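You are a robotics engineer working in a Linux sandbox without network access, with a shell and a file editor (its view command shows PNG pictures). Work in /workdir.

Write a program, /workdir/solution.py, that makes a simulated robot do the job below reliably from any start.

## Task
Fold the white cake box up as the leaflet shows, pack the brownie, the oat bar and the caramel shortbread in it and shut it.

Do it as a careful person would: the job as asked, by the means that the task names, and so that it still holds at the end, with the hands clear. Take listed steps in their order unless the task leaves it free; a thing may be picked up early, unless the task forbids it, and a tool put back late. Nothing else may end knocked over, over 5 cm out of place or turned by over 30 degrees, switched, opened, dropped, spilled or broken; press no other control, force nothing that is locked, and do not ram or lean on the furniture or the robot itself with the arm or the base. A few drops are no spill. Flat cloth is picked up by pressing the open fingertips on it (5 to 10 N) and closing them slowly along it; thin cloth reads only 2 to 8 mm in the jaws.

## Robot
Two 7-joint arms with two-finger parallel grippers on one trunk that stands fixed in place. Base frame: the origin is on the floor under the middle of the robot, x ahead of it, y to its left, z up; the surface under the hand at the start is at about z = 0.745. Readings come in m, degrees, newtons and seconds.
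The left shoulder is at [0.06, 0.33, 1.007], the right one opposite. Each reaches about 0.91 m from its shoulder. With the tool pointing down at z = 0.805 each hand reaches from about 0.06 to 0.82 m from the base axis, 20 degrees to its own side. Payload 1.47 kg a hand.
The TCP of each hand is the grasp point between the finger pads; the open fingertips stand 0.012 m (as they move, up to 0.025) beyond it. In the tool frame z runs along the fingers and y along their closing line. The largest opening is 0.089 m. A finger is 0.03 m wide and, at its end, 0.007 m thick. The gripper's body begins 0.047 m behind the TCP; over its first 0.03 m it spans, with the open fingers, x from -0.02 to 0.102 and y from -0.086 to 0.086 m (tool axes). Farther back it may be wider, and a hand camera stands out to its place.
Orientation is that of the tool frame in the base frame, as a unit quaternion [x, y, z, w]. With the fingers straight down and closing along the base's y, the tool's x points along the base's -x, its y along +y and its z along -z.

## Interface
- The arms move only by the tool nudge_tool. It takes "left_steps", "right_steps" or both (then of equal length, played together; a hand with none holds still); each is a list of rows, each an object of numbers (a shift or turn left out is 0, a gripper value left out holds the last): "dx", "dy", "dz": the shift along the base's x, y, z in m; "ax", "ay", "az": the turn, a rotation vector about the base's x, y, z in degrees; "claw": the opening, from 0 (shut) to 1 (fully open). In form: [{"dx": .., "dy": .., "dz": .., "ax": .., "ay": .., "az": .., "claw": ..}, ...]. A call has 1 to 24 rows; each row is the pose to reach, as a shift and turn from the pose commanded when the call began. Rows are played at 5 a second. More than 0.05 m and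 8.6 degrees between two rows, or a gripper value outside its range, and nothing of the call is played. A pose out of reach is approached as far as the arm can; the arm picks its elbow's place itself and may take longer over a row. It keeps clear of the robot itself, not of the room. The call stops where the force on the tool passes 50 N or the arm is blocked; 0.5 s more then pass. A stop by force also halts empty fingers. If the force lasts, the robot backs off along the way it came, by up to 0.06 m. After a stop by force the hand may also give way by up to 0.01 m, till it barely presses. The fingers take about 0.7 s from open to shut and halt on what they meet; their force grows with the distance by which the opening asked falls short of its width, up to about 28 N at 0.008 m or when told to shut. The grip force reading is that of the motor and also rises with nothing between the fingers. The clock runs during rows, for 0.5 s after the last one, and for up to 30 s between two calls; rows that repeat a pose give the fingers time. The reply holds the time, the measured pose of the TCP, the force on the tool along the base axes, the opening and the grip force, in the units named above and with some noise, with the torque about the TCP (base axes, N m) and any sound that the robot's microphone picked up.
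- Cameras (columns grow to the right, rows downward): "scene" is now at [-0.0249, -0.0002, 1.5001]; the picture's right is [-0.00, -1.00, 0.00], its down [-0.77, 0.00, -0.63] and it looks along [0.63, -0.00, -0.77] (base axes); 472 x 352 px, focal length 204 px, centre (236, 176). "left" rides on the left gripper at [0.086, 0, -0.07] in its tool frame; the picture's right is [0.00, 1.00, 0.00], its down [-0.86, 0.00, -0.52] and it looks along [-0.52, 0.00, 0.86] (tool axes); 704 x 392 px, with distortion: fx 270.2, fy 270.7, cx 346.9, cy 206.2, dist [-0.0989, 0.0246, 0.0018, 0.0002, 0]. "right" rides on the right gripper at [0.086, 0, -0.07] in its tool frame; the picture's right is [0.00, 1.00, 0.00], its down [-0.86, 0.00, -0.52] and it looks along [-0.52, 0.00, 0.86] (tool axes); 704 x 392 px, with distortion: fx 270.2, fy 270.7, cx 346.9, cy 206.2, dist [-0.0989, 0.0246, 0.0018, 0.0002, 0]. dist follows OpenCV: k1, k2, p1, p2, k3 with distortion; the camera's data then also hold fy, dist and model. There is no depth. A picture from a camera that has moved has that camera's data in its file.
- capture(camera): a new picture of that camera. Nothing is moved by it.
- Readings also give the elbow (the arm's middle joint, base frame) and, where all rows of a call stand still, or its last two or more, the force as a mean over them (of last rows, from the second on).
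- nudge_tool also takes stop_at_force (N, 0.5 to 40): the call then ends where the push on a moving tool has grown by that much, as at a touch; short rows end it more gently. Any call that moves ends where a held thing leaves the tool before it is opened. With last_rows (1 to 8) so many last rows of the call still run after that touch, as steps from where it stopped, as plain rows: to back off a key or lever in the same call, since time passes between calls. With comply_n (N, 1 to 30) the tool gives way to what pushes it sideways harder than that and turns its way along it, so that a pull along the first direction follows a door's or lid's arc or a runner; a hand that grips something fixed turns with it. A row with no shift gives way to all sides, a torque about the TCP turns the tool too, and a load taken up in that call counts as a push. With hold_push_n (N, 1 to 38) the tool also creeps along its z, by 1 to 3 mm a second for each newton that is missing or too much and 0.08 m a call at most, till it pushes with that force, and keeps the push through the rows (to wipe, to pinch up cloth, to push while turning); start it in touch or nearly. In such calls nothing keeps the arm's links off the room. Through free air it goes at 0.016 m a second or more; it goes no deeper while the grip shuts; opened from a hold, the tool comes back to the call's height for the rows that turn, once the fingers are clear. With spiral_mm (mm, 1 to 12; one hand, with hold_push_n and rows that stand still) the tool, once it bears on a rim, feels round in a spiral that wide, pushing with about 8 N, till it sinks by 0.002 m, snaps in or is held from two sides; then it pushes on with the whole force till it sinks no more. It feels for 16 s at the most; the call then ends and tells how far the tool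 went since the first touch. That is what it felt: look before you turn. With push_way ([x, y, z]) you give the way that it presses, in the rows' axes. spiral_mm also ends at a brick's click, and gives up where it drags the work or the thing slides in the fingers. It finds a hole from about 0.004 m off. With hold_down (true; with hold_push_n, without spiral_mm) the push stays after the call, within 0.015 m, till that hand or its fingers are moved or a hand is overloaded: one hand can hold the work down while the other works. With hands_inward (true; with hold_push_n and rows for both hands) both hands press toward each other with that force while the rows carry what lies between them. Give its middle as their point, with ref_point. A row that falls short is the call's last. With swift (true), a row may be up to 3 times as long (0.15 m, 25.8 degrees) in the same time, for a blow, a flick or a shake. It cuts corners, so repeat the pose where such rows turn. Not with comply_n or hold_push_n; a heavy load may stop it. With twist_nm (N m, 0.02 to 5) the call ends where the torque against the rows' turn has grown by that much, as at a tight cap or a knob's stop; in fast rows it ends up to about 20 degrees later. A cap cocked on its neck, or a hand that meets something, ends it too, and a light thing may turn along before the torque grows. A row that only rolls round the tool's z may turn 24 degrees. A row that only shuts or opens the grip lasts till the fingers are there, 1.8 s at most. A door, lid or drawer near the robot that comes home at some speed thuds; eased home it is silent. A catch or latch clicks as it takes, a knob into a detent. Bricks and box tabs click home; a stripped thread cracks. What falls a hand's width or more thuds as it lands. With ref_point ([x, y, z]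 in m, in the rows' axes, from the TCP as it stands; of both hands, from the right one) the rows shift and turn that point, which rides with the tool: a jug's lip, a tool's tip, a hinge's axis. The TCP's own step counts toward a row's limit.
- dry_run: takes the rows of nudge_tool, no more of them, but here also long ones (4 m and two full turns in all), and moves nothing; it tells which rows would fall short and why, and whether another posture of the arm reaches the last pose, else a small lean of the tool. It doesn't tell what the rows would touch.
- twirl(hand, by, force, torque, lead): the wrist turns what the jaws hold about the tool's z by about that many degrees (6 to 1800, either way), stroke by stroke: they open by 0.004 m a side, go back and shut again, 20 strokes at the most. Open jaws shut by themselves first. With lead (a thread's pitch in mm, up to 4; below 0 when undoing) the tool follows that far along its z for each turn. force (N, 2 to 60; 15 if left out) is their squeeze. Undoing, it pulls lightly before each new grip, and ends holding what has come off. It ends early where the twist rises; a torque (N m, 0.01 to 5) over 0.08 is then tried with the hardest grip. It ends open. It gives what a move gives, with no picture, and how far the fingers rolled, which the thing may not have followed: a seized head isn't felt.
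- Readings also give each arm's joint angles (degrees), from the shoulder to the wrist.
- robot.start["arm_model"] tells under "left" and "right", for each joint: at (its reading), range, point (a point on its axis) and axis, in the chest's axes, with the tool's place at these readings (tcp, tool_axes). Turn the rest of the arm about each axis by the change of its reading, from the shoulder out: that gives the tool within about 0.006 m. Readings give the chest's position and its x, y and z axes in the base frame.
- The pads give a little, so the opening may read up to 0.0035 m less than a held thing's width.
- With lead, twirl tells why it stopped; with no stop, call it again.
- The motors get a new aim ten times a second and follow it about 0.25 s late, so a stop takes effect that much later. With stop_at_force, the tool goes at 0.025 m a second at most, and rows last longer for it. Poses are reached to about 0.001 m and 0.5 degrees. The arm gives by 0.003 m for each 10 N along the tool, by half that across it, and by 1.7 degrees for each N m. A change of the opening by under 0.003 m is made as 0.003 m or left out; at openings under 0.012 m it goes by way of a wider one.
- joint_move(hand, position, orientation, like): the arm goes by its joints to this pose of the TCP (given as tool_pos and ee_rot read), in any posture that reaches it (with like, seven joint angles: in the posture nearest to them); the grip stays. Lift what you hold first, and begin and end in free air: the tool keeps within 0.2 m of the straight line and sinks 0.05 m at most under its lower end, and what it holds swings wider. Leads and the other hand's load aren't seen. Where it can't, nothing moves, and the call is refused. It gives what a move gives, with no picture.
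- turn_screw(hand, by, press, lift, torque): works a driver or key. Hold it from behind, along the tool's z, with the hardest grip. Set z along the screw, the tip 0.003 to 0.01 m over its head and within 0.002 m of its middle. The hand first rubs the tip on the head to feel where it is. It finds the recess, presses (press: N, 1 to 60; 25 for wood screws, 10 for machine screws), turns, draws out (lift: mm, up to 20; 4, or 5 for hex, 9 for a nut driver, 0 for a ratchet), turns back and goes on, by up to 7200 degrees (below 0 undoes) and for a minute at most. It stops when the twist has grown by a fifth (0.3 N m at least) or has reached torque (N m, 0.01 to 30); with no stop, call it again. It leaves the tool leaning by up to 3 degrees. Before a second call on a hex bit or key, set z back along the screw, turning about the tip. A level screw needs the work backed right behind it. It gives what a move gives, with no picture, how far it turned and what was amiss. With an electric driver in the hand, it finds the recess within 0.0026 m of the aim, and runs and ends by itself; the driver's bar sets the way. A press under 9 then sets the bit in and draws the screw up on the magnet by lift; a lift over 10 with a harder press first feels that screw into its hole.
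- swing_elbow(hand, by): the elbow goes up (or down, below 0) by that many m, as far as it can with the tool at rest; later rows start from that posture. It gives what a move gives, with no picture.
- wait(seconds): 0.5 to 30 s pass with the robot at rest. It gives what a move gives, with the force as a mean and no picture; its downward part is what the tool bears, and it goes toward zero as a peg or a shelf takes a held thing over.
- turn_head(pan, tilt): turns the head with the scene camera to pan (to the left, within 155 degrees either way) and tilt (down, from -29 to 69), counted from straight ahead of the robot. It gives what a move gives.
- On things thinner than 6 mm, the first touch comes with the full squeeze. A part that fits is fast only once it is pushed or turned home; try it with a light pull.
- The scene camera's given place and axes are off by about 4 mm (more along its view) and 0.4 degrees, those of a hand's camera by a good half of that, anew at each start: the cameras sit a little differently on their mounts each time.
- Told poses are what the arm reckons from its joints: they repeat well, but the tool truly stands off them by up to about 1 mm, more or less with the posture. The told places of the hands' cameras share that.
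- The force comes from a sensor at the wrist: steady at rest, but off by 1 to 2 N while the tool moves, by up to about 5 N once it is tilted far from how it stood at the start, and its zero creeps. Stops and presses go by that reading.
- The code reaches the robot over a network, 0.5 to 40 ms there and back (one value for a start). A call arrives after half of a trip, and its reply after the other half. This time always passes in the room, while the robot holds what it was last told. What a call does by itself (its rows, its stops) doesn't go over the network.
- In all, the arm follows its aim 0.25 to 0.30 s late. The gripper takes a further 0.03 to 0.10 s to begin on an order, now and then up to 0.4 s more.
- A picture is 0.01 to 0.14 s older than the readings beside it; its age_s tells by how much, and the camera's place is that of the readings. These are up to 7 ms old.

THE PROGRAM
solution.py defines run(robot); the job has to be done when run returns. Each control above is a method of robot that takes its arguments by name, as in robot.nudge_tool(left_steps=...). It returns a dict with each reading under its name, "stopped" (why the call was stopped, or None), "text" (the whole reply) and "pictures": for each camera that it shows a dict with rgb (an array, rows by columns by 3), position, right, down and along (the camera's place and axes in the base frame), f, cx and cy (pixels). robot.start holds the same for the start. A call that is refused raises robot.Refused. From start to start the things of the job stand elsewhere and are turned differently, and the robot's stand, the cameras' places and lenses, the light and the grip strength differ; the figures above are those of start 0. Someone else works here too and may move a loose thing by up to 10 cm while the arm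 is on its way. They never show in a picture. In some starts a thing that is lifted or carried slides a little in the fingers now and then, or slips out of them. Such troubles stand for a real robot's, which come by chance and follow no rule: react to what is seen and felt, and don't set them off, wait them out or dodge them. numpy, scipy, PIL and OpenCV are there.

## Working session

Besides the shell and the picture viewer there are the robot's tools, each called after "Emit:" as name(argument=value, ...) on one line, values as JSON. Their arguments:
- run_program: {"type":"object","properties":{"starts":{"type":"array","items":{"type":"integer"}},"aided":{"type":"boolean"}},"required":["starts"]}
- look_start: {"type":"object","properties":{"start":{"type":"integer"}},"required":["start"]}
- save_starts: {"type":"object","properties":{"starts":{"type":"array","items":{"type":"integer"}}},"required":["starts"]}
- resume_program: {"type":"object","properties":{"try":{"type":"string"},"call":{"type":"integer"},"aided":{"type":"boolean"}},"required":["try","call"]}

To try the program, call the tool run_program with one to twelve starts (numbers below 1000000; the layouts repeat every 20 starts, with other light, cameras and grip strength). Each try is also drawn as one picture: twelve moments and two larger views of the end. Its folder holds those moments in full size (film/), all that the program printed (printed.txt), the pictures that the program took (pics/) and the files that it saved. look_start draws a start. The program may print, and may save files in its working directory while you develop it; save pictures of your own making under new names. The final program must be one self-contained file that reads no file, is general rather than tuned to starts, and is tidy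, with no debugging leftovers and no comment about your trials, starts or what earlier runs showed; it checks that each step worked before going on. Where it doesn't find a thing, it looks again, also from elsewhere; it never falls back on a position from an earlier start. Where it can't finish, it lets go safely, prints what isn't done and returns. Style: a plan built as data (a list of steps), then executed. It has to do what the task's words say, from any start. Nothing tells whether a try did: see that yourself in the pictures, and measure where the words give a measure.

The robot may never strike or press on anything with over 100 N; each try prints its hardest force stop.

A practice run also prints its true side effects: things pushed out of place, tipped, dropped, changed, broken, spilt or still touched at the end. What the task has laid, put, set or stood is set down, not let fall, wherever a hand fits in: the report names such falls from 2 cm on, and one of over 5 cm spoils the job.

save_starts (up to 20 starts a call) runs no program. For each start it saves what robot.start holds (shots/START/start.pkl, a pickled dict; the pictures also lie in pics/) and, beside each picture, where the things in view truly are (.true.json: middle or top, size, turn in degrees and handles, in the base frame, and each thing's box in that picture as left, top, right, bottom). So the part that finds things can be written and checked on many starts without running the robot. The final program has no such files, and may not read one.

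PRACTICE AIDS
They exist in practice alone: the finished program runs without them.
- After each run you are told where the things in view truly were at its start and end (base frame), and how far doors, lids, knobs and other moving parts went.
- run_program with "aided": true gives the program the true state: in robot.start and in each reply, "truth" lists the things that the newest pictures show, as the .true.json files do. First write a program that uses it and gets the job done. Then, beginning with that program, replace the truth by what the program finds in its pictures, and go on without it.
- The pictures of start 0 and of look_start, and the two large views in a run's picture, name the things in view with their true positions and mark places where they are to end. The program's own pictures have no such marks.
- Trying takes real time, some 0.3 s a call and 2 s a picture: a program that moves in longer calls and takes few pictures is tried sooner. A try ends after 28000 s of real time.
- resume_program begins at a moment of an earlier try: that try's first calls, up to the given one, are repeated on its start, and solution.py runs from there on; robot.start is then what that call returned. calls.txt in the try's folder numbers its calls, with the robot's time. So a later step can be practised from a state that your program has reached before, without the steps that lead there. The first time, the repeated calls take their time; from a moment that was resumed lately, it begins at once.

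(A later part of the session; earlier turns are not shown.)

```bash
cd /workdir; cat src/a_head.py src/b_model.py src/c_vision.py src/d_table.py
```

```text
"""Fold the white cake box as its leaflet shows, pack three cakes in it and shut it.

Lengths are in mm and angles in degrees. Most places are given in the box frame: its origin is on
the table under the middle of the base, Y runs from the front wall to the lid (to the robot's left)
and X across the box, away from the robot.
"""
import re
from collections import namedtuple
from contextlib import suppress

import cv2
import numpy as np
from scipy.spatial.transform import Rotation

TABLE = 745.0
UP = np.array([0.0, 0.0, 1.0])
HANDS = ("left", "right")


class Trouble(Exception):
    """A step went wrong in a way that the program cannot mend."""


def cs(angle):
    return np.array([np.cos(np.radians(angle)), np.sin(np.radians(angle))])


def unit(v):
    return v / np.linalg.norm(v, axis=-1, keepdims=True)


def turn(axis, angle):
    axis = np.eye(3)["xyz".index(axis)] if isinstance(axis, str) else axis
    return Rotation.from_rotvec(np.radians(angle) * axis)


def aim(along, camera):
    """Tool orientation with the fingers along one direction and the camera toward another."""
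    z = unit(np.array(along, float))
    x = unit(camera - z * (z @ camera))
    return Rotation.from_matrix(np.column_stack([x, np.cross(z, x), z]))


def down(azimuth):
    return aim(-UP, np.r_[cs(azimuth), 0])


def place(points, x, y, yaw):
    """Base coordinates of points given in a frame that lies on the table at x, y, yaw."""
    c, s = cs(yaw)
    return np.asarray(points, float) @ np.array([[c, s, 0], [-s, c, 0], [0, 0, 1]]) + [x, y, TABLE]


# ---------------------------------------------------------------- the box

CARD = 3.0
Panel = namedtuple("Panel", "parent hinge out outline")


def strip(y0, half0, y1, half1):
    return [(-half0, y0), (half0, y0), (half1, y1), (-half1, y1)]


def blank():
    """The panels as they lie flat: what each hangs on, its crease, its way outward, its outline."""
    panels = {
        "base": Panel(None, (0, 0), (0, 1), strip(-91.6, 86, 91.6, 86)),
        "front wall": Panel("base", (0, -91.6), (0, -1), strip(-91.6, 88, -142.7, 88)),
        "wall top": Panel("front wall", (0, -142.7), (0, -1), strip(-142.7, 84.2, -149.4, 84.2)),
        "inner wall": Panel("wall top", (0, -149.4), (0, -1), strip(-149.4, 84.2, -200.4, 81.2)),
        "back wall": Panel("base", (0, 91.6), (0, 1), strip(91.6, 87.1, 142.5, 87.1)),
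        "lid": Panel("back wall", (0, 142.5), (0, 1), strip(142.5, 82, 315.7, 82)),
        "tuck": Panel("lid", (0, 315.7), (0, 1), strip(315.7, 78.2, 360, 66)),
    }
    side = [(86, -88.2), (138.2, -88.2), (138.2, 88.2), (86, 88.2)]
    wing = [(82, 149.3), (91, 151.2), (101, 159), (110, 168.3), (118.6, 182.5), (125.7, 197.2), (125.7, 293.8), (82, 310.8)]
    for sx, name in ((-1, "near"), (1, "far")):
        panels[name + " side"] = Panel("base", (sx * 86, 0), (sx, 0), np.multiply(side, (sx, 1)))
        panels[name + " wing"] = Panel("lid", (sx * 82, 0), (sx, 0), np.multiply(wing, (sx, 1)))
        for sy, end, tip in ((-1, " front ear", 148.9), (1, " back ear", 147.4)):
            ear = [(90, 88.2), (136.4, 88.2), (136.4, 127.5), (125.6, tip), (90, tip)]
            panels[name + end] = Panel(name + " side", (0, sy * 88.2), (0, sy), np.multiply(ear, (sx, sy)))
    return {name: p._replace(outline=np.array(p.outline, float)) for name, p in panels.items()}


PANELS = blank()
POSE = ("x", "y", "yaw")
LOOSE = dict.fromkeys(POSE, 20)


def outward(outline):
    """Outward normals of a convex outline's edges."""
    normals = unit((np.roll(outline, -1, 0) - outline)[:, ::-1] * [1, -1])
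    return normals * np.sign(((outline - outline.mean(0)) * normals).sum(1, keepdims=True))


def on_crease(point):
    return any(p.parent and abs((point - p.hinge) @ p.out) < 0.1
               and np.all(np.abs(point - np.clip(point, p.outline.min(0), p.outline.max(0))) < 2)
               for p in PANELS.values())


def rim(spacing=5.0):
    """Points along all panel edges: panel number, flat place, outward normal, whether cut."""
    rows = []
    for number, panel in enumerate(PANELS.values()):
        for a, b, normal in zip(panel.outline, np.roll(panel.outline, -1, 0), outward(panel.outline)):
            count = int(np.linalg.norm(b - a) / spacing)
            for point in (a + (b - a) * (i + 1) / (count + 1) for i in range(count)):
                rows.append((number, *point, *normal, not on_crease(point)))
    rows = np.array(rows)
    return rows[:, 0].astype(int), rows[:, 1:3], rows[:, 3:5], rows[:, 5] > 0


RIM_PANEL, RIM_POINT, RIM_NORMAL, RIM_CUT = rim()


def panel_frames(box):
    """For each panel the 4 x 4 matrix that takes its flat place (z = 0 in mid card) to the base frame."""
    frames = {None: np.eye(4)}
    frames[None][:3, :3] = turn("z", box["yaw"]).as_matrix()
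    frames[None][:3, 3] = box["x"], box["y"], TABLE + CARD / 2
    for name, panel in PANELS.items():
        fold, hinge = np.eye(4), np.r_[panel.hinge, 0]
        fold[:3, :3] = turn(np.array([panel.out[1], -panel.out[0], 0.0]), box.get(name, 0)).as_matrix()
        fold[:3, 3] = hinge - fold[:3, :3] @ hinge
        frames[name] = frames[panel.parent] @ fold
    return np.array([frames[name] for name in PANELS])


def first_hit(frames, eye, points):
    """How far along the way from the eye to each point (1 at the point) a card face is met first."""
    nearest = np.full(len(points), np.inf)
    for frame, panel in zip(frames, PANELS.values()):
        start, ways = (eye - frame[:3, 3]) @ frame[:3, :3], (points - eye) @ frame[:3, :3]
        t = (np.sign(start[2]) * CARD / 2 - start[2]) / (ways[:, 2] + 1e-9)
        normals = outward(panel.outline)
        inside = ((start[:2] + t[:, None] * ways[:, :2]) @ normals.T <= (panel.outline * normals).sum(1)).all(1)
        nearest = np.where(inside & (t > 0), np.minimum(nearest, t), nearest)
    return nearest


# ---------------------------------------------------------------- pictures

MOUNT_PLAY = {"left": (0.7, 0.07), "right": (0.7, 0.07), "scene": (1.4, 0.14)}


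class View:
    """One picture with its camera's geometry and the balls that cover the hands in it."""

    def __init__(self, name, picture, balls, mount):
        self.name, self.balls = name, balls
        self.rgb = picture["rgb"].astype(np.float32)
        red, _, blue = cv2.split(cv2.GaussianBlur(self.rgb, (0, 0), 0.7))
        self.card = np.dstack([np.log(blue + 25), np.log((blue + 25) / (red + 25))])
        self.told_eye = np.array(picture["position"]) * 1000
        self.told_axes = np.array([picture[k] for k in ("right", "down", "along")])
        self.focal = np.array([picture["f"], picture.get("fy", picture["f"])])
        self.centre = np.array([picture["cx"], picture["cy"]]) - 0.5
        self.dist = picture.get("dist", np.zeros(5))
        self.mount(mount)

    def mount(self, error):
        """Allow for the camera's shift and turn on its mount, given in its own axes."""
        self.eye = self.told_eye + error[:3] @ self.told_axes
        self.axes = Rotation.from_rotvec(np.radians(error[3:])).as_matrix() @ self.told_axes

    def pixels(self, points):
        local = (points - self.eye) @ self.axes.T
        depth = np.maximum(local[..., 2], 1e-3)
        x, y = np.clip(local[..., 0] / depth, -2, 2), np.clip(local[..., 1] / depth, -2, 2)
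        k1, k2, p1, p2, k3 = self.dist
        r2 = x * x + y * y
        gain = 1 + r2 * (k1 + r2 * (k2 + r2 * k3))
        bent = [x * gain + 2 * p1 * x * y + p2 * (r2 + 2 * x * x), y * gain + p1 * (r2 + 2 * y * y) + 2 * p2 * x * y]
        return np.stack(bent, -1) * self.focal + self.centre

    def shows(self, points, margin=4):
        """Which points lie in the picture and are not behind a hand."""
        pixels = self.pixels(points)
        seen = ((pixels > margin) & (pixels < np.array(self.rgb.shape[1::-1]) - 1 - margin)).all(-1)
        ways = points - self.eye
        lengths = (ways * ways).sum(-1)
        for centre, radius in self.balls:
            to = centre - self.eye
            t = np.clip(ways @ to / lengths, 0, 1)
            seen &= to @ to - 2 * t * (ways @ to) + t * t * lengths > radius ** 2
        return seen

    def sample(self, image, pixels):
        """Image values at a grid of pixel positions."""
        return cv2.remap(image, pixels.astype(np.float32), None, cv2.INTER_LINEAR, borderMode=cv2.BORDER_REPLICATE)

    def whiteness(self):
        """About 1 on white card, about 0 on wood and on dark things."""
        rgb = cv2.GaussianBlur(self.rgb, (0, 0), 1.5)
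        pale = (rgb[..., 2] / (rgb[..., 0] + 5) - 0.55) / 0.15
        bright = (rgb[..., 2] / np.percentile(rgb[..., 2], 98) - 0.35) / 0.2
        return np.clip(np.minimum(pale, bright), 0, 1)


def rim_points(frames, index, face):
    own = frames[RIM_PANEL[index]]
    flat = np.column_stack([RIM_POINT[index], face * CARD / 2, np.ones(len(index))])
    return np.einsum("nij,nj->ni", own, flat)[:, :3]


class Edges:
    """The box's edges that a view should show: steps from white to darker, and brown cut edges on white."""

    def __init__(self, view, box):
        frames, every = panel_frames(box), np.arange(len(RIM_PANEL))
        own = frames[RIM_PANEL]
        toward = unit(view.eye - rim_points(frames, every, np.zeros(len(every))))
        face = np.sign((toward * own[:, :3, 2]).sum(1))
        points, backs = rim_points(frames, every, face), rim_points(frames, every, -face)
        out = np.einsum("nij,nj->ni", own[:, :3, :2], RIM_NORMAL)
        along = np.cross(own[:, :3, 2], out)
        across = unit(np.cross(along, toward))
        across *= np.sign((across * out).sum(1, keepdims=True))
        pixels = view.pixels(points)
        normal = unit((view.pixels(points + along) - pixels)[:, ::-1] * [1, -1] + 1e-9)
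        scale = ((view.pixels(points + across) - pixels) * normal).sum(1)
        normal *= np.sign(scale)[:, None]
        scale = np.maximum(np.abs(scale), 0.05)
        stripe = ((view.pixels(backs) - pixels) * normal).sum(1)
        beyond = points + across * ((np.maximum(stripe, 0) + 2.5) / scale + 2 * ~RIM_CUT)[:, None]
        before, behind = (first_hit(frames, view.eye, p) for p in (points - across * 2 / scale[:, None], beyond))
        on_white = np.isfinite(behind)
        keep = view.shows(points) & view.shows(beyond) & (first_hit(frames, view.eye, points - out * 0.3) > 0.995)
        keep &= np.isfinite(before) & (before > 0.98) & (np.abs((along * toward).sum(1)) < 0.9)
        keep &= np.where(on_white, RIM_CUT & (stripe > 1) & (behind > 0.995), RIM_CUT | (stripe < 0.5))
        self.view, self.index, self.face = view, every[keep], face[keep]
        self.pixels, self.stripe = pixels[keep], np.where(on_white, stripe, 0)[keep]
        self.normal, self.slack = normal[keep], np.hypot(1, scale * np.where(RIM_CUT, 0.35, 0.7))[keep]

    def strength(self, shifts):
        """How strongly the picture shows each edge at these shifts along its normal, in units of its slack."""
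        if not len(self.index):
            return np.zeros((0, len(shifts)))

        def card(at):
            return self.view.sample(self.view.card, self.pixels[:, None] + self.normal[:, None] * at[..., None])

        shifts = shifts * self.slack[:, None]
        widen = np.where(self.stripe > 0, np.maximum(2 - self.stripe, 0) / 2, 0)[:, None]
        near, far = shifts - widen, shifts + self.stripe[:, None] + widen
        fall, rise = ((card(a) - card(b)).max(-1) for a, b in ((near - 1, near + 1), (far + 1, far - 1)))
        return np.where(self.stripe[:, None] > 0, np.minimum(fall + rise, 3 * np.minimum(fall, rise)), fall)

    def offsets(self, reach):
        """The shift at which each edge is found within reach, and how sure that is (0 to 1)."""
        shifts = np.arange(-reach, reach + 0.1, 0.25)
        strength = self.strength(shifts)
        best = (np.minimum(strength, 0.3) + 0.3 * strength) * (1 - 0.4 * (shifts / reach) ** 2)
        best[:, 1:-1] *= (strength[:, 1:-1] >= strength[:, :-2]) & (strength[:, 1:-1] >= strength[:, 2:])
        peak = best[:, 1:-1].argmax(1) + 1
        rows = np.arange(len(peak))
        return shifts[peak], np.clip((strength[rows, peak] - 0.06) / 0.12, 0, 1) * (best[rows, peak] > 0)

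    def support(self, reach):
        return np.clip((self.strength(np.arange(-reach, reach + 0.1, 0.5)).max(1, initial=0) - 0.06) / 0.12, 0, 1)

    def shifts(self, frames):
        """How far along their normals these edges lie when the panels have other frames."""
        return ((self.view.pixels(rim_points(frames, self.index, self.face)) - self.pixels) * self.normal).sum(1) / self.slack


def adjust(views, box, free, mounts=None, reaches=(10, 7, 5, 3, 2.5, 2.5)):
    """Fit entries of box to the views' edges (free tells how far each may be off); with mounts, the cameras too."""
    cameras = sorted({v.name for v in views}) if mounts is not None else []
    start = np.r_[[box[k] for k in free], np.zeros(6 * len(cameras))]
    spread = np.concatenate([list(free.values())] + [np.repeat(MOUNT_PLAY[name], 3) for name in cameras])

    def apply(values):
        for i, name in enumerate(cameras):
            mounts[name] = values[len(free) + 6 * i:][:6]
            for view in views:
                if view.name == name:
                    view.mount(mounts[name])
        return {**box, **dict(zip(free, values))}

    values = np.concatenate([start[:len(free)]] + [mounts[name] for name in cameras])
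    for reach in reaches:
        state = apply(values)
        edges = [Edges(view, state) for view in views]
        offset, sure = np.concatenate([e.offsets(reach) for e in edges], axis=1)
        nudged = (panel_frames(apply(values + 0.01 * d)) for d in np.eye(len(values)))
        slopes = np.column_stack([np.concatenate([e.shifts(frames) for e in edges]) / 0.01 for frames in nudged])
        step = np.zeros(len(values))
        for width in (reach, reach / 2, reach / 4, reach / 4):
            weighted = slopes.T * sure / (1 + ((offset - slopes @ step) / width) ** 2) ** 2
            step = np.linalg.solve(weighted @ slopes + np.diag(1 / spread ** 2),
                                   weighted @ offset + (start - values) / spread ** 2)
        values = values + step
    return apply(values)


def support(views, box, panels=PANELS, reach=1.5):
    """For each edge point of these panels that the views should show, how well they bear it out (0 to 1)."""
    numbers = [list(PANELS).index(name) for name in panels]
    return np.concatenate([e.support(reach)[np.isin(RIM_PANEL[e.index], numbers)] for e in (Edges(view, box) for view in views)])


def merit(views, box, panels=PANELS, reach=1.5):
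    return (support(views, box, panels, reach) - 0.4).sum()


def riders(name, others):
    """A panel and those that hang on it, short of the others."""
    return [name] + [rider for child, panel in PANELS.items() if panel.parent == name and child not in others
                     for rider in riders(child, others)]


def borne_out(views, box, folds=(), share=0.72):
    """Whether the views show this share of the box's edges, and each of these folds, as box has them."""
    whole, *parts = (support(views, box, panels) for panels in [PANELS] + [riders(name, folds) for name in folds])
    return len(whole) > 100 and whole.mean() > share and all(part.sum() > 0.6 * len(part) - 3 for part in parts)


def fit(views, box, moved):
    """The box near this one that suits the views best. The folds that have moved are sought at all angles if need be."""
    free = {**{name: 0.5 for name in PANELS if abs(box[name]) > 3}, **dict.fromkeys(moved, 3), **LOOSE}
    best = rival = adjust(views, box, free)
    if not moved or borne_out(views, best, moved):
        return best
    for name in moved:
        rival = max(({**rival, name: angle} for angle in np.arange(-60, 101, 3.0)),
                    key=lambda state: merit(views, state, riders(name, moved), 3) - 0.03 * abs(state[name] - box[name]))
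    return max(best, adjust(views, rival, free), key=lambda state: merit(views, state))


def search(views, box, shift, swing, step=12.0):
    """The rough poses, best first, within shift and swing of box that put it on white and a margin off it."""
    moves = np.arange(-shift, shift + 1, step)
    grid = np.stack(np.meshgrid(moves, moves, [0]), -1).reshape(-1, 1, 3)
    yaws = np.arange(-swing, swing + 1, step / 2.5)
    scores = np.zeros((len(yaws), len(grid)))
    frames, middle = panel_frames(box), np.array([box["x"], box["y"], 0])
    for view in views:
        index = np.arange(0, len(RIM_PANEL), 8)
        points = rim_points(frames, index, np.zeros(len(index)))
        out = np.einsum("nij,nj->ni", frames[RIM_PANEL[index], :3, :2], RIM_NORMAL[index]) * step
        outline = ~np.isfinite(first_hit(frames, view.eye, points + out))
        white = view.whiteness()
        for row, yaw in zip(scores, yaws):
            inner, outer = (turn("z", yaw).apply(p[outline] - middle) + middle + grid for p in (points - out, points + out))
            contrast = view.sample(white, view.pixels(inner)) - view.sample(white, view.pixels(outer))
            pixels = view.pixels(outer)
            row += (contrast * ((pixels > 0) & (pixels < white.shape[::-1])).all(-1)).sum(1)
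    best = np.argsort(-scores.max(1))[:3]
    return [{**box, "x": box["x"] + dx, "y": box["y"] + dy, "yaw": box["yaw"] + yaws[i]}
            for i in best for dx, dy, _ in [grid[scores[i].argmax(), 0]]]


# ---------------------------------------------------------------- room on the table

class Table:
    """A map of the table: where its near edge is and how far each place is from other things."""

    CELL, CORNER = 4.0, np.array([160.0, -520.0])

    def __init__(self, views, box):
        x, y = np.meshgrid(np.arange(200), np.arange(320), indexing="ij")
        cells = np.stack([x, y], -1) * self.CELL + self.CORNER
        points = np.dstack([cells, np.full(x.shape, TABLE)])
        card = np.zeros(x.shape, np.uint8)
        for panel in PANELS.values():
            outline = place(np.column_stack([panel.outline, np.zeros(len(panel.outline))]), *(box[k] for k in POSE))
            cv2.fillPoly(card, [self.cell(outline)[:, ::-1].astype(np.int32)], 1)
        seen, other = np.zeros((2, *x.shape))
        edges = []
        for view in views:
            shown, rgb = view.shows(points), view.sample(view.rgb, view.pixels(points))
            if (shown & (card > 0)).sum() < 200:
                continue
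            rgb /= np.median(rgb[shown & (card > 0)], axis=0)
            wood = (rgb[..., 2] < 0.78 * rgb[..., 0]) & (rgb[..., 0] > 0.2)
            seen, other = seen + shown, other + (shown & ~wood)
            if view.eye[0] > 420:
                top = cv2.morphologyEx((shown & wood).astype(np.uint8), cv2.MORPH_OPEN, np.ones((3, 3)))
                first, column = top.argmax(0), np.arange(top.shape[1])
                edges += list(first[(first > 3) & shown[first - 3, column] & (card[first - 3, column] == 0)])
        if len(edges) < 20:
            raise Trouble("the table's edge is not in sight")
        self.edge = self.CORNER[0] + self.CELL * (np.median(edges) - 0.5)
        taken = (other > 0.45 * seen) & (cv2.dilate(card, np.ones((5, 5))) == 0) & (cells[..., 0] > self.edge + 25)
        taken = cv2.morphologyEx(taken.astype(np.uint8), cv2.MORPH_OPEN, np.ones((5, 5)))
        self.room = cv2.distanceTransform(1 - taken, cv2.DIST_L2, 5) * self.CELL

    def cell(self, points):
        return np.clip(np.rint((points[..., :2] - self.CORNER) / self.CELL).astype(int), 0, (199, 319))

    def crowding(self, footprint, pose):
        """How far a footprint in the box frame intrudes on a margin round the other things."""
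        i, j = self.cell(place(footprint, *pose)).T
        return np.maximum(16 - self.room[i, j], 0).max()

    def best_place(self, footprint):
        """The place nearest to the arms' liking at which the footprint is free and the base well on the table."""
        def cost(pose):
            near_side_at_edge = abs(pose[0] - 140 - self.edge) < 14
            return 50 * self.crowding(footprint, pose) + 60 * near_side_at_edge + np.hypot(pose[0] - 475, pose[1] - 150)

        return min(((x, y, 0.0) for x in np.arange(self.edge + 102, 600, 4) for y in np.arange(110, 300, 4)), key=cost)

    def way(self, start, goal):
        """Poses that slide the flat blank from start to goal clear of the other things."""
        def poses(via):
            corners = np.array([start, np.add(start, (*via, 0)), goal])
            return np.concatenate([np.linspace(a, b, 12)[1:] for a, b in zip(corners, corners[1:])])

        def cost(via):
            off_table = sum(max(self.edge + 30 - place(SLIDE_POINTS, *pose)[:, 0].min(), 0) for pose in poses(via))
            return 5 * (off_table + sum(self.crowding(FLAT_PRINT, pose) for pose in poses(via))) + np.hypot(*via)

        return poses(min(((dx, dy) for dx in range(-60, 61, 20) for dy in range(0, 101, 20)), key=cost))


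def patch(x0, x1, y0, y1):
    return np.array([(x, y, 0) for x in np.linspace(x0, x1, 12) for y in np.linspace(y0, y1, 12)])


SLIDE_POINTS = np.array([(0, 117, 0), (0, -117, 0)])
FLAT_PRINT = np.column_stack([RIM_POINT, np.zeros(len(RIM_POINT))])[RIM_CUT]
FOLDING_PRINT = np.vstack([FLAT_PRINT, patch(140, 222, -5, 45), patch(-10, 10, -232, -200)])
CLOSING_PRINT = np.vstack([patch(-100, 100, -125, 0), patch(-140, 165, 0, 380)])
```

```bash
cd /workdir; cat src/e_cakes.py src/f_arms.py src/g_job.py
```

```text
# ---------------------------------------------------------------- the cakes

Cake = namedtuple("Cake", "length width height squeeze slot yaw")
CAKES = {"brownie": Cake(55, 55, 24, 6.3, (-40, 26), 0),
         "oat bar": Cake(85, 45, 22, 2.7, (18, -30), 0),
         "caramel shortbread": Cake(72, 42, 22, 2.0, (30, 38), 90)}
GROUNDS = {"slate": 8.0, "wood": 0.0, "card": CARD}

# Each stuff's colour against the white card, in shade and in glint: log of red / green, blue / green, green.
COLOURS = {"brownie": ((0.20, -0.05, -1.9), (0.04, 0.02, -0.8)),
           "oat bar": ((0.43, -0.70, -1.1), (0.25, -0.30, -0.3)),
           "caramel shortbread": ((0.42, -0.22, -1.4), (0.13, 0.0, -0.4)),
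           "slate": ((-0.03, 0.06, -1.5), (-0.03, 0.06, -0.55)),
           "wood": ((0.26, -0.35, -1.1), (0.16, -0.20, -0.3)),
           "card": ((0.03, -0.05, -0.8), (0.0, 0.0, 0.2)),
           "finger": ((0.03, -0.03, -2.3), (0.0, -0.01, -1.2))}


def stuffs(view, white):
    """For each stuff a picture of how likely each pixel is to show it."""
    weights = np.float32([1, 1, 0.12])
    matt = cv2.morphologyEx(cv2.GaussianBlur(view.rgb, (0, 0), 0.7), cv2.MORPH_OPEN, np.ones((7, 7)))
    red, green, blue = cv2.split(np.log((matt + 3) / (white + 3)))
    colour = np.dstack([red - green, blue - green, green]) * weights
    likes = []
    for shade, glint in np.float32(list(COLOURS.values())) * weights:
        way = glint - shade
        nearest = shade + np.clip((colour - shade) @ way / (way @ way), 0, 1)[..., None] * way
        likes.append(np.exp(np.linalg.norm(colour - nearest, axis=2) / -0.015) + 1e-30)
    return dict(zip(COLOURS, likes / np.sum(likes, 0)))


def square(middle, reach, cell, z=0.0):
    offsets = np.arange(-int(reach / cell), int(reach / cell) + 1) * cell
    return np.stack(np.meshgrid(offsets + middle[0], offsets + middle[1], [z], indexing="ij"), -1)[:, :, 0]


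def gaps(points, x, y, yaw, length, width):
    """How far points lie outside a rectangle on the table."""
    return (np.abs(turn("z", -yaw).apply(points - (x, y, 0))[:, :2]) - (length / 2, width / 2)).max(1)


def match_cake(view, likely, name, bottoms, cell, yaws):
    """The best score and place (x, y, bottom, yaw) for a cake's footprint on a grid of points."""
    kind, tops = CAKES[name], bottoms + UP * CAKES[name].height
    below = view.sample(sum(likely[cake] for cake in CAKES), view.pixels(bottoms)) + ~view.shows(bottoms)
    solid = (2 * np.minimum(view.sample(likely[name], view.pixels(tops)), below) - 1) * view.shows(tops)
    best = (-1.0, None)
    for yaw in yaws:
        local = square((0, 0), 58, cell) @ turn("z", yaw).as_matrix()
        outside = (np.abs(local[..., :2]) - (kind.length / 2, kind.width / 2)).max(-1)
        inside = np.clip(0.5 - outside / cell, 0, 1)
        ring = np.clip(0.5 - (outside - 7) / cell, 0, 1) - inside
        scores = cv2.filter2D(solid, -1, 0.65 * inside / inside.sum() - 0.35 * ring / ring.sum(), borderType=cv2.BORDER_CONSTANT)
        if scores.max() > best[0]:
            best = scores.max(), np.r_[bottoms[np.unravel_index(scores.argmax(), scores.shape)], yaw]
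    return best


def find_cake(view, white, name, middle, reach, edge):
    """A cake's place (x, y, bottom, yaw) within reach of a point and beyond the table's edge, or None."""
    likely, cells = stuffs(view, white), square(middle, reach + 50, 3, TABLE + 5)
    _, rough = match_cake(view, likely, name, cells[cells[:, 0, 0] > edge], 3, range(0, 180, 6))
    around = square(rough, 60, 2, TABLE + 5).reshape(-1, 3)
    around = around[None, np.abs(gaps(around, *rough[[0, 1, 3]], *CAKES[name][:2]) - 10) < 5]
    ground = max(GROUNDS, key=lambda stuff: (view.sample(likely[stuff], view.pixels(around)) * view.shows(around)).sum())
    if ground != "wood":
        likely["oat bar"] = likely["oat bar"] + likely["wood"] / 2
    score, found = match_cake(view, likely, name, square(rough, 65, 1, TABLE + GROUNDS[ground]), 1, rough[3] + np.arange(-7, 8))
    return found if score > 0.48 else None


# ---------------------------------------------------------------- the arms

OPEN = 88.9
SHOULDER = {"left": np.array([60.0, 330.0, 1007.0]), "right": np.array([60.0, -330.0, 1007.0])}
Aim = namedtuple("Aim", "position rotation width")


def tip_reach(width):
    """How far the fingertips stand beyond the TCP at this opening."""
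    return np.sqrt(55.0 ** 2 - (width / 2 - 9) ** 2) - 29.9


def between(a, b, share):
    turned = Rotation.from_rotvec((b.rotation * a.rotation.inv()).as_rotvec() * share)
    return Aim(a.position + (b.position - a.position) * share, turned * a.rotation, a.width + (b.width - a.width) * share)


def shifted(pose, shift):
    return pose._replace(position=pose.position + shift)


def azimuth(vector):
    return np.degrees(np.arctan2(vector[1], vector[0]))


def lean_and_roll(hand, pose, wrist=0.0):
    """A pose's lean from fingers down (a rotation vector), and its camera's way, in the turn that the wrist is in."""
    along = pose.rotation.apply(UP)
    lean = unit(np.cross(-UP, along) + 1e-9) * np.arccos(np.clip(-along[2], -1, 1))
    camera = (Rotation.from_rotvec(-lean) * pose.rotation).apply([1, 0, 0])
    expected = azimuth(pose.position - SHOULDER[hand]) + wrist
    return lean, expected + (azimuth(camera) - expected + 180) % 360 - 180


def stretch(hand, pose):
    """How far the arm has to reach for a pose; 640 is its length."""
    along = pose.rotation.apply(UP)
    wrist = pose.position - 246.8 * along - SHOULDER[hand]
    height = wrist @ along
    return np.hypot(height, np.linalg.norm(wrist - height * along) - 76)


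def give(hand, pose, force):
    """How far an aim has to lie beyond a pose for the tool to push there with this force."""
    toward = (SHOULDER[hand] - pose.position) * (1, 1, 0) / 600
    return force * np.array([0.58, 0.58, 0.25 + 0.5 * toward @ toward]) - 0.3 * (force[2] * toward + (force @ toward) * UP)


def in_rows(start, stages, step):
    """Stages (each an aim for every hand that moves) with others put between them, close enough for rows."""
    rows = []
    for a, b in zip([start] + stages, stages):
        count = int(max(max(np.linalg.norm(b[hand].position - a[hand].position) / step,
                            np.degrees((b[hand].rotation * a[hand].rotation.inv()).magnitude()) / 7.4) for hand in b) - 1e-6) + 1
        rows += [{hand: between(a[hand], b[hand], (i + 1) / count) for hand in b} for i in range(count)]
    return rows


def too_short(note):
    gaps = np.array(re.findall(r"short by ([\d.]+) m and ([\d.]+) deg", note), float)
    return not len(gaps) or (gaps > [0.004, 4]).any()


class Arms:
    """The robot's controls in terms of absolute aims."""

    def __init__(self, robot):
        self.robot, self.reply, self.clicks = robot, robot.start, 0
        self.aims = {hand: self.measured(hand) for hand in HANDS}

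    def call(self, control, **arguments):
        try:
            self.reply = getattr(self.robot, control)(**arguments)
        except self.robot.Refused as refusal:
            raise Trouble(f"the robot refused a move: {refusal}") from None
        self.clicks += self.reply["text"].partition("heard:")[2].partition("\n")[0].count("click")
        return self.reply["stopped"]

    def measured(self, hand):
        return Aim(np.array(self.reply[hand + "_tool_pos"]) * 1000, Rotation.from_quat(self.reply[hand + "_ee_rot"]),
                   self.reply[hand + "_gripper_width"] * 1000)

    def settle(self, hand):
        """Take the measured pose for the commanded one."""
        self.aims[hand] = self.measured(hand)._replace(width=self.aims[hand].width)

    def holding(self):
        return self.reply["right_grasp_force"] > 0.6

    def rows(self, hand, path):
        start = self.aims[hand]
        return [dict(zip(("dx", "dy", "dz", "ax", "ay", "az", "claw"), map(float, (
            *(pose.position - start.position) / 1000, *(pose.rotation * start.rotation.inv()).as_rotvec(degrees=True),
            np.clip(pose.width / OPEN, 0, 1))))) for pose in path]

    def move(self, ways, step=35.0, carrying=False, **options):
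        """Take hands together through equally many aims, step mm a row. True if a touch or a lost load ended it."""
        stages = [dict(zip(ways, goals)) for goals in zip(*ways.values())]
        while stages:
            stages = in_rows({hand: self.aims[hand] for hand in ways}, stages, step)
            path = [dict(self.aims)] + stages[:24]
            stopped = self.call("nudge_tool", **{hand + "_steps": self.rows(hand, [stage[hand] for stage in path[1:]])
                                                 for hand in ways}, **options) or ""
            short = re.search(r"as far as the arm can: row (\d+).*", self.reply["text"])
            ended = short or re.search(r"row (\d+)", stopped)
            row = int(ended[1]) if ended else len(path) - 1
            touched, slipped = "as much as was asked" in stopped, "left the tool" in stopped
            for hand in ways:
                self.aims[hand] = path[row][hand]
                if touched:
                    a, b = path[row - 1][hand], path[row][hand]
                    way = b.position - a.position
                    share = (self.measured(hand).position - a.position) @ way / max(way @ way, 1e-9)
                    self.aims[hand] = between(a, b, np.clip(share, -4, 1))
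                elif stopped or short:
                    self.settle(hand)
            for hand in HANDS:
                held = self.aims[hand]
                given = np.linalg.norm(held.position - self.measured(hand).position)
                if given > 5 + np.linalg.norm(self.reply[hand + "_force"]) or stopped and not touched:
                    self.settle(hand)
                    if slipped and given > 3:
                        self.go(hand, [held], 5)
            if short and too_short(short[0]):
                raise Trouble("a pose is out of reach")
            if touched or slipped and carrying and not self.holding():
                return True
            if stopped and not slipped:
                raise Trouble(stopped)
            stages = stages[row - slipped:]
        return False

    def go(self, hand, way, step=35.0, **options):
        return self.move({hand: way}, step, **options)

    def grip(self, hand, *widths):
        self.go(hand, [self.aims[hand]._replace(width=width) for width in widths])

    def travel(self, hand, *goals, **options):
        """Go through free air, rolling the way round that does not turn the camera past the shoulder."""
        way, wrist = [self.aims[hand]], self.reply[hand + "_joint angles"][6] * (1 if hand == "left" else -1)
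        for goal in goals:
            start = way[-1]
            (lean0, roll0), (lean1, roll1) = lean_and_roll(hand, start, wrist), lean_and_roll(hand, goal)
            wrist = 0.0
            for share in np.linspace(0, 1, int(abs(roll1 - roll0) / 60) + 2)[1:]:
                rotation = Rotation.from_rotvec(lean0 + (lean1 - lean0) * share) * down(roll0 + (roll1 - roll0) * share)
                way.append(between(start, goal, share)._replace(rotation=rotation))
        return self.go(hand, way[1:], **options)

    def jump(self, hand, goal, like):
        """Go by the joints to the posture nearest to like."""
        stopped = self.call("joint_move", hand=hand, position=(goal.position / 1000).tolist(),
                            orientation=goal.rotation.as_quat().tolist(), like=like)
        self.settle(hand)
        if stopped:
            raise Trouble(stopped)
        self.aims[hand] = goal._replace(width=self.aims[hand].width)

    def press(self, hand, force):
        """Push on what the tool touches with this force, and keep pushing."""
        for _ in range(5):
            missing = np.add(force, self.reply[hand + "_force"])
            if np.linalg.norm(missing) < 2:
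                return
            self.go(hand, [shifted(self.aims[hand], give(hand, self.aims[hand], missing))], 3)

    def ease_off(self, hand, height):
        """End a press and rise."""
        slack = self.aims[hand]._replace(position=self.measured(hand).position)
        self.go(hand, [between(self.aims[hand], slack, share) for share in (0.3, 0.6, 0.8, 1)]
                + [shifted(slack, UP * z) for z in (4, height)])

    def balls(self, camera):
        """Balls that cover what a camera sees of the hands."""
        balls = []
        for hand in HANDS:
            position, rotation, width = self.measured(hand)
            own = [((x, side * (width / 2 + y), tip_reach(width) - z), radius) for side in (-1, 1) for x, y, z, radius in
                   ((-8, 3, 6, 11), (8, 3, 6, 11), (0, 6, 22, 19), (0, 12, 42, 22), (0, 20, 62, 24))]
            if camera != hand:
                own += [((0, 0, -90), 55), ((0, 0, -150), 50), ((0, 0, -210), 50), ((86, 0, -65), 28), ((60, 0, -110), 25)]
            balls += [(position + rotation.apply(centre), radius) for centre, radius in own]
        return balls


# ---------------------------------------------------------------- what the robot knows of the job

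CAMERAS = ("left", "right", "scene")
MID_TABLE = {"x": 500.0, "y": 120.0, "yaw": 0.0}
Pin = namedtuple("Pin", "hand point rotation force")


class Job(Arms):
    """The arms together with the box's pose and folds, as last seen."""

    def __init__(self, robot):
        super().__init__(robot)
        self.box = {**MID_TABLE, **dict.fromkeys(PANELS, 0.0)}
        self.mounts = {camera: np.zeros(6) for camera in CAMERAS}
        self.table = self.white = self.pinned = self.vacated = None
        self.cakes = {}

    @property
    def pose(self):
        return np.array([self.box[k] for k in POSE])

    def at(self, point, rotation, width=0.0, offset=(0, 0, 0), pose=None):
        """The aim that puts the fingertips, or a tool point so far from them, at a point of the box frame."""
        pose = self.pose if pose is None else pose
        rotation = turn("z", pose[2]) * rotation
        return Aim(place(point, *pose) - rotation.apply(np.add(offset, UP * tip_reach(width))), rotation, width)

    def local(self, point):
        return turn("z", -self.box["yaw"]).apply(point - place([0, 0, 0], *self.pose))

    def tip(self, hand, offset=(0, 0, 0)):
        position, rotation, width = self.measured(hand)
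        return self.local(position + rotation.apply(np.add(offset, UP * tip_reach(width))))

    def force(self, hand):
        return turn("z", -self.box["yaw"]).apply(self.reply[hand + "_force"])

    def views(self, *cameras):
        return [View(camera, self.robot.capture(camera=camera)["pictures"][camera], self.balls(camera), self.mounts[camera])
                for camera in cameras]

    def find_blank(self, views):
        """Seek the flat blank all over the table, and learn from it how the cameras sit on their mounts."""
        rough = search(views, {**self.box, **MID_TABLE}, 290, 70, 14)
        best = max((adjust(views, box, LOOSE) for box in rough), key=lambda box: merit(views, box))
        self.box = adjust(views, best, LOOSE, self.mounts)
        if not (borne_out(views, self.box) and borne_out(views[-2:], self.box)):
            raise Trouble("the blank is not found")

    def look(self, folds=()):
        """See how the box stands now. These folds have moved and should be near the angles given."""
        views, expected = self.views(*CAMERAS), {**self.box, **dict(folds)}
        found = fit(views, expected, folds)
        if not borne_out(views, found):
            others = [fit(views, box, folds) for box in search(views, expected, 132, 30)]
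            found = max([found] + others, key=lambda box: merit(views, box) + 10 * (box is found))
        if not borne_out(views, found, folds, 0.55):
            raise Trouble("the box is not seen as it should be")
        self.box = found

    def look_for(self, name, middle, reach):
        """Seek a cake round a point with the right hand's camera. Tells whether it is found."""
        self.cakes.pop(name, None)
        found = find_cake(*self.views("right"), self.white, name, middle, reach, self.table.edge)
        if found is not None:
            self.cakes[name] = found
        return found is not None

    def pin(self, pin, lean=(0, 0)):
        """Hold the base down with a shut hand that leans with a force that meets a push to come."""
        force = turn("z", self.box["yaw"]).apply([*lean, -pin.force])
        if self.pinned is pin:
            self.press(pin.hand, force)
            return self.look()
        self.unpin()
        for _ in range(3):
            self.travel(pin.hand, self.at([*pin.point, 100], pin.rotation))
            self.look()
            self.go(pin.hand, [self.at([*pin.point, z], pin.rotation) for z in (100, 70)])
            touching = self.at([*pin.point, CARD + 15 * abs(pin.rotation.as_matrix()[2, 0])], pin.rotation)
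            if not self.go(pin.hand, [touching], 5, stop_at_force=8):
                self.pinned = pin
                self.press(pin.hand, force)
                self.look()
                if np.linalg.norm(self.tip(pin.hand)[:2] - pin.point) < 12:
                    return
            self.pinned = None
            self.ease_off(pin.hand, 100)
        raise Trouble("the base cannot be held down")

    def unpin(self):
        if self.pinned:
            hand, self.pinned = self.pinned.hand, None
            self.ease_off(hand, 100)

    def let_go(self):
        """Open what is gripped and draw both hands back along their fingers, the one that holds down last."""
        hands = sorted(HANDS, key=lambda hand: bool(self.pinned) and self.pinned.hand == hand)
        self.pinned = None
        for hand, low in zip(hands * 2, (240, 240, 90, 90)):
            self.settle(hand)
            if self.tip(hand)[2] < low:
                self.draw_back(hand)

    def draw_back(self, hand):
        with suppress(Trouble):
            width = self.measured(hand).width
            if hand == "right" and width > 35 and self.holding():
                self.go(hand, [shifted(self.aims[hand], UP * (8 - self.tip(hand)[2]))], 5, stop_at_force=5)
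            if width > 2:
                self.grip(hand, *np.minimum(width + np.array([6, 12, 20]), OPEN))
            back = shifted(self.aims[hand], -90 * self.aims[hand].rotation.apply(UP))
            self.go(hand, [back, shifted(back, UP * 30)], 10)
        self.settle(hand)
```

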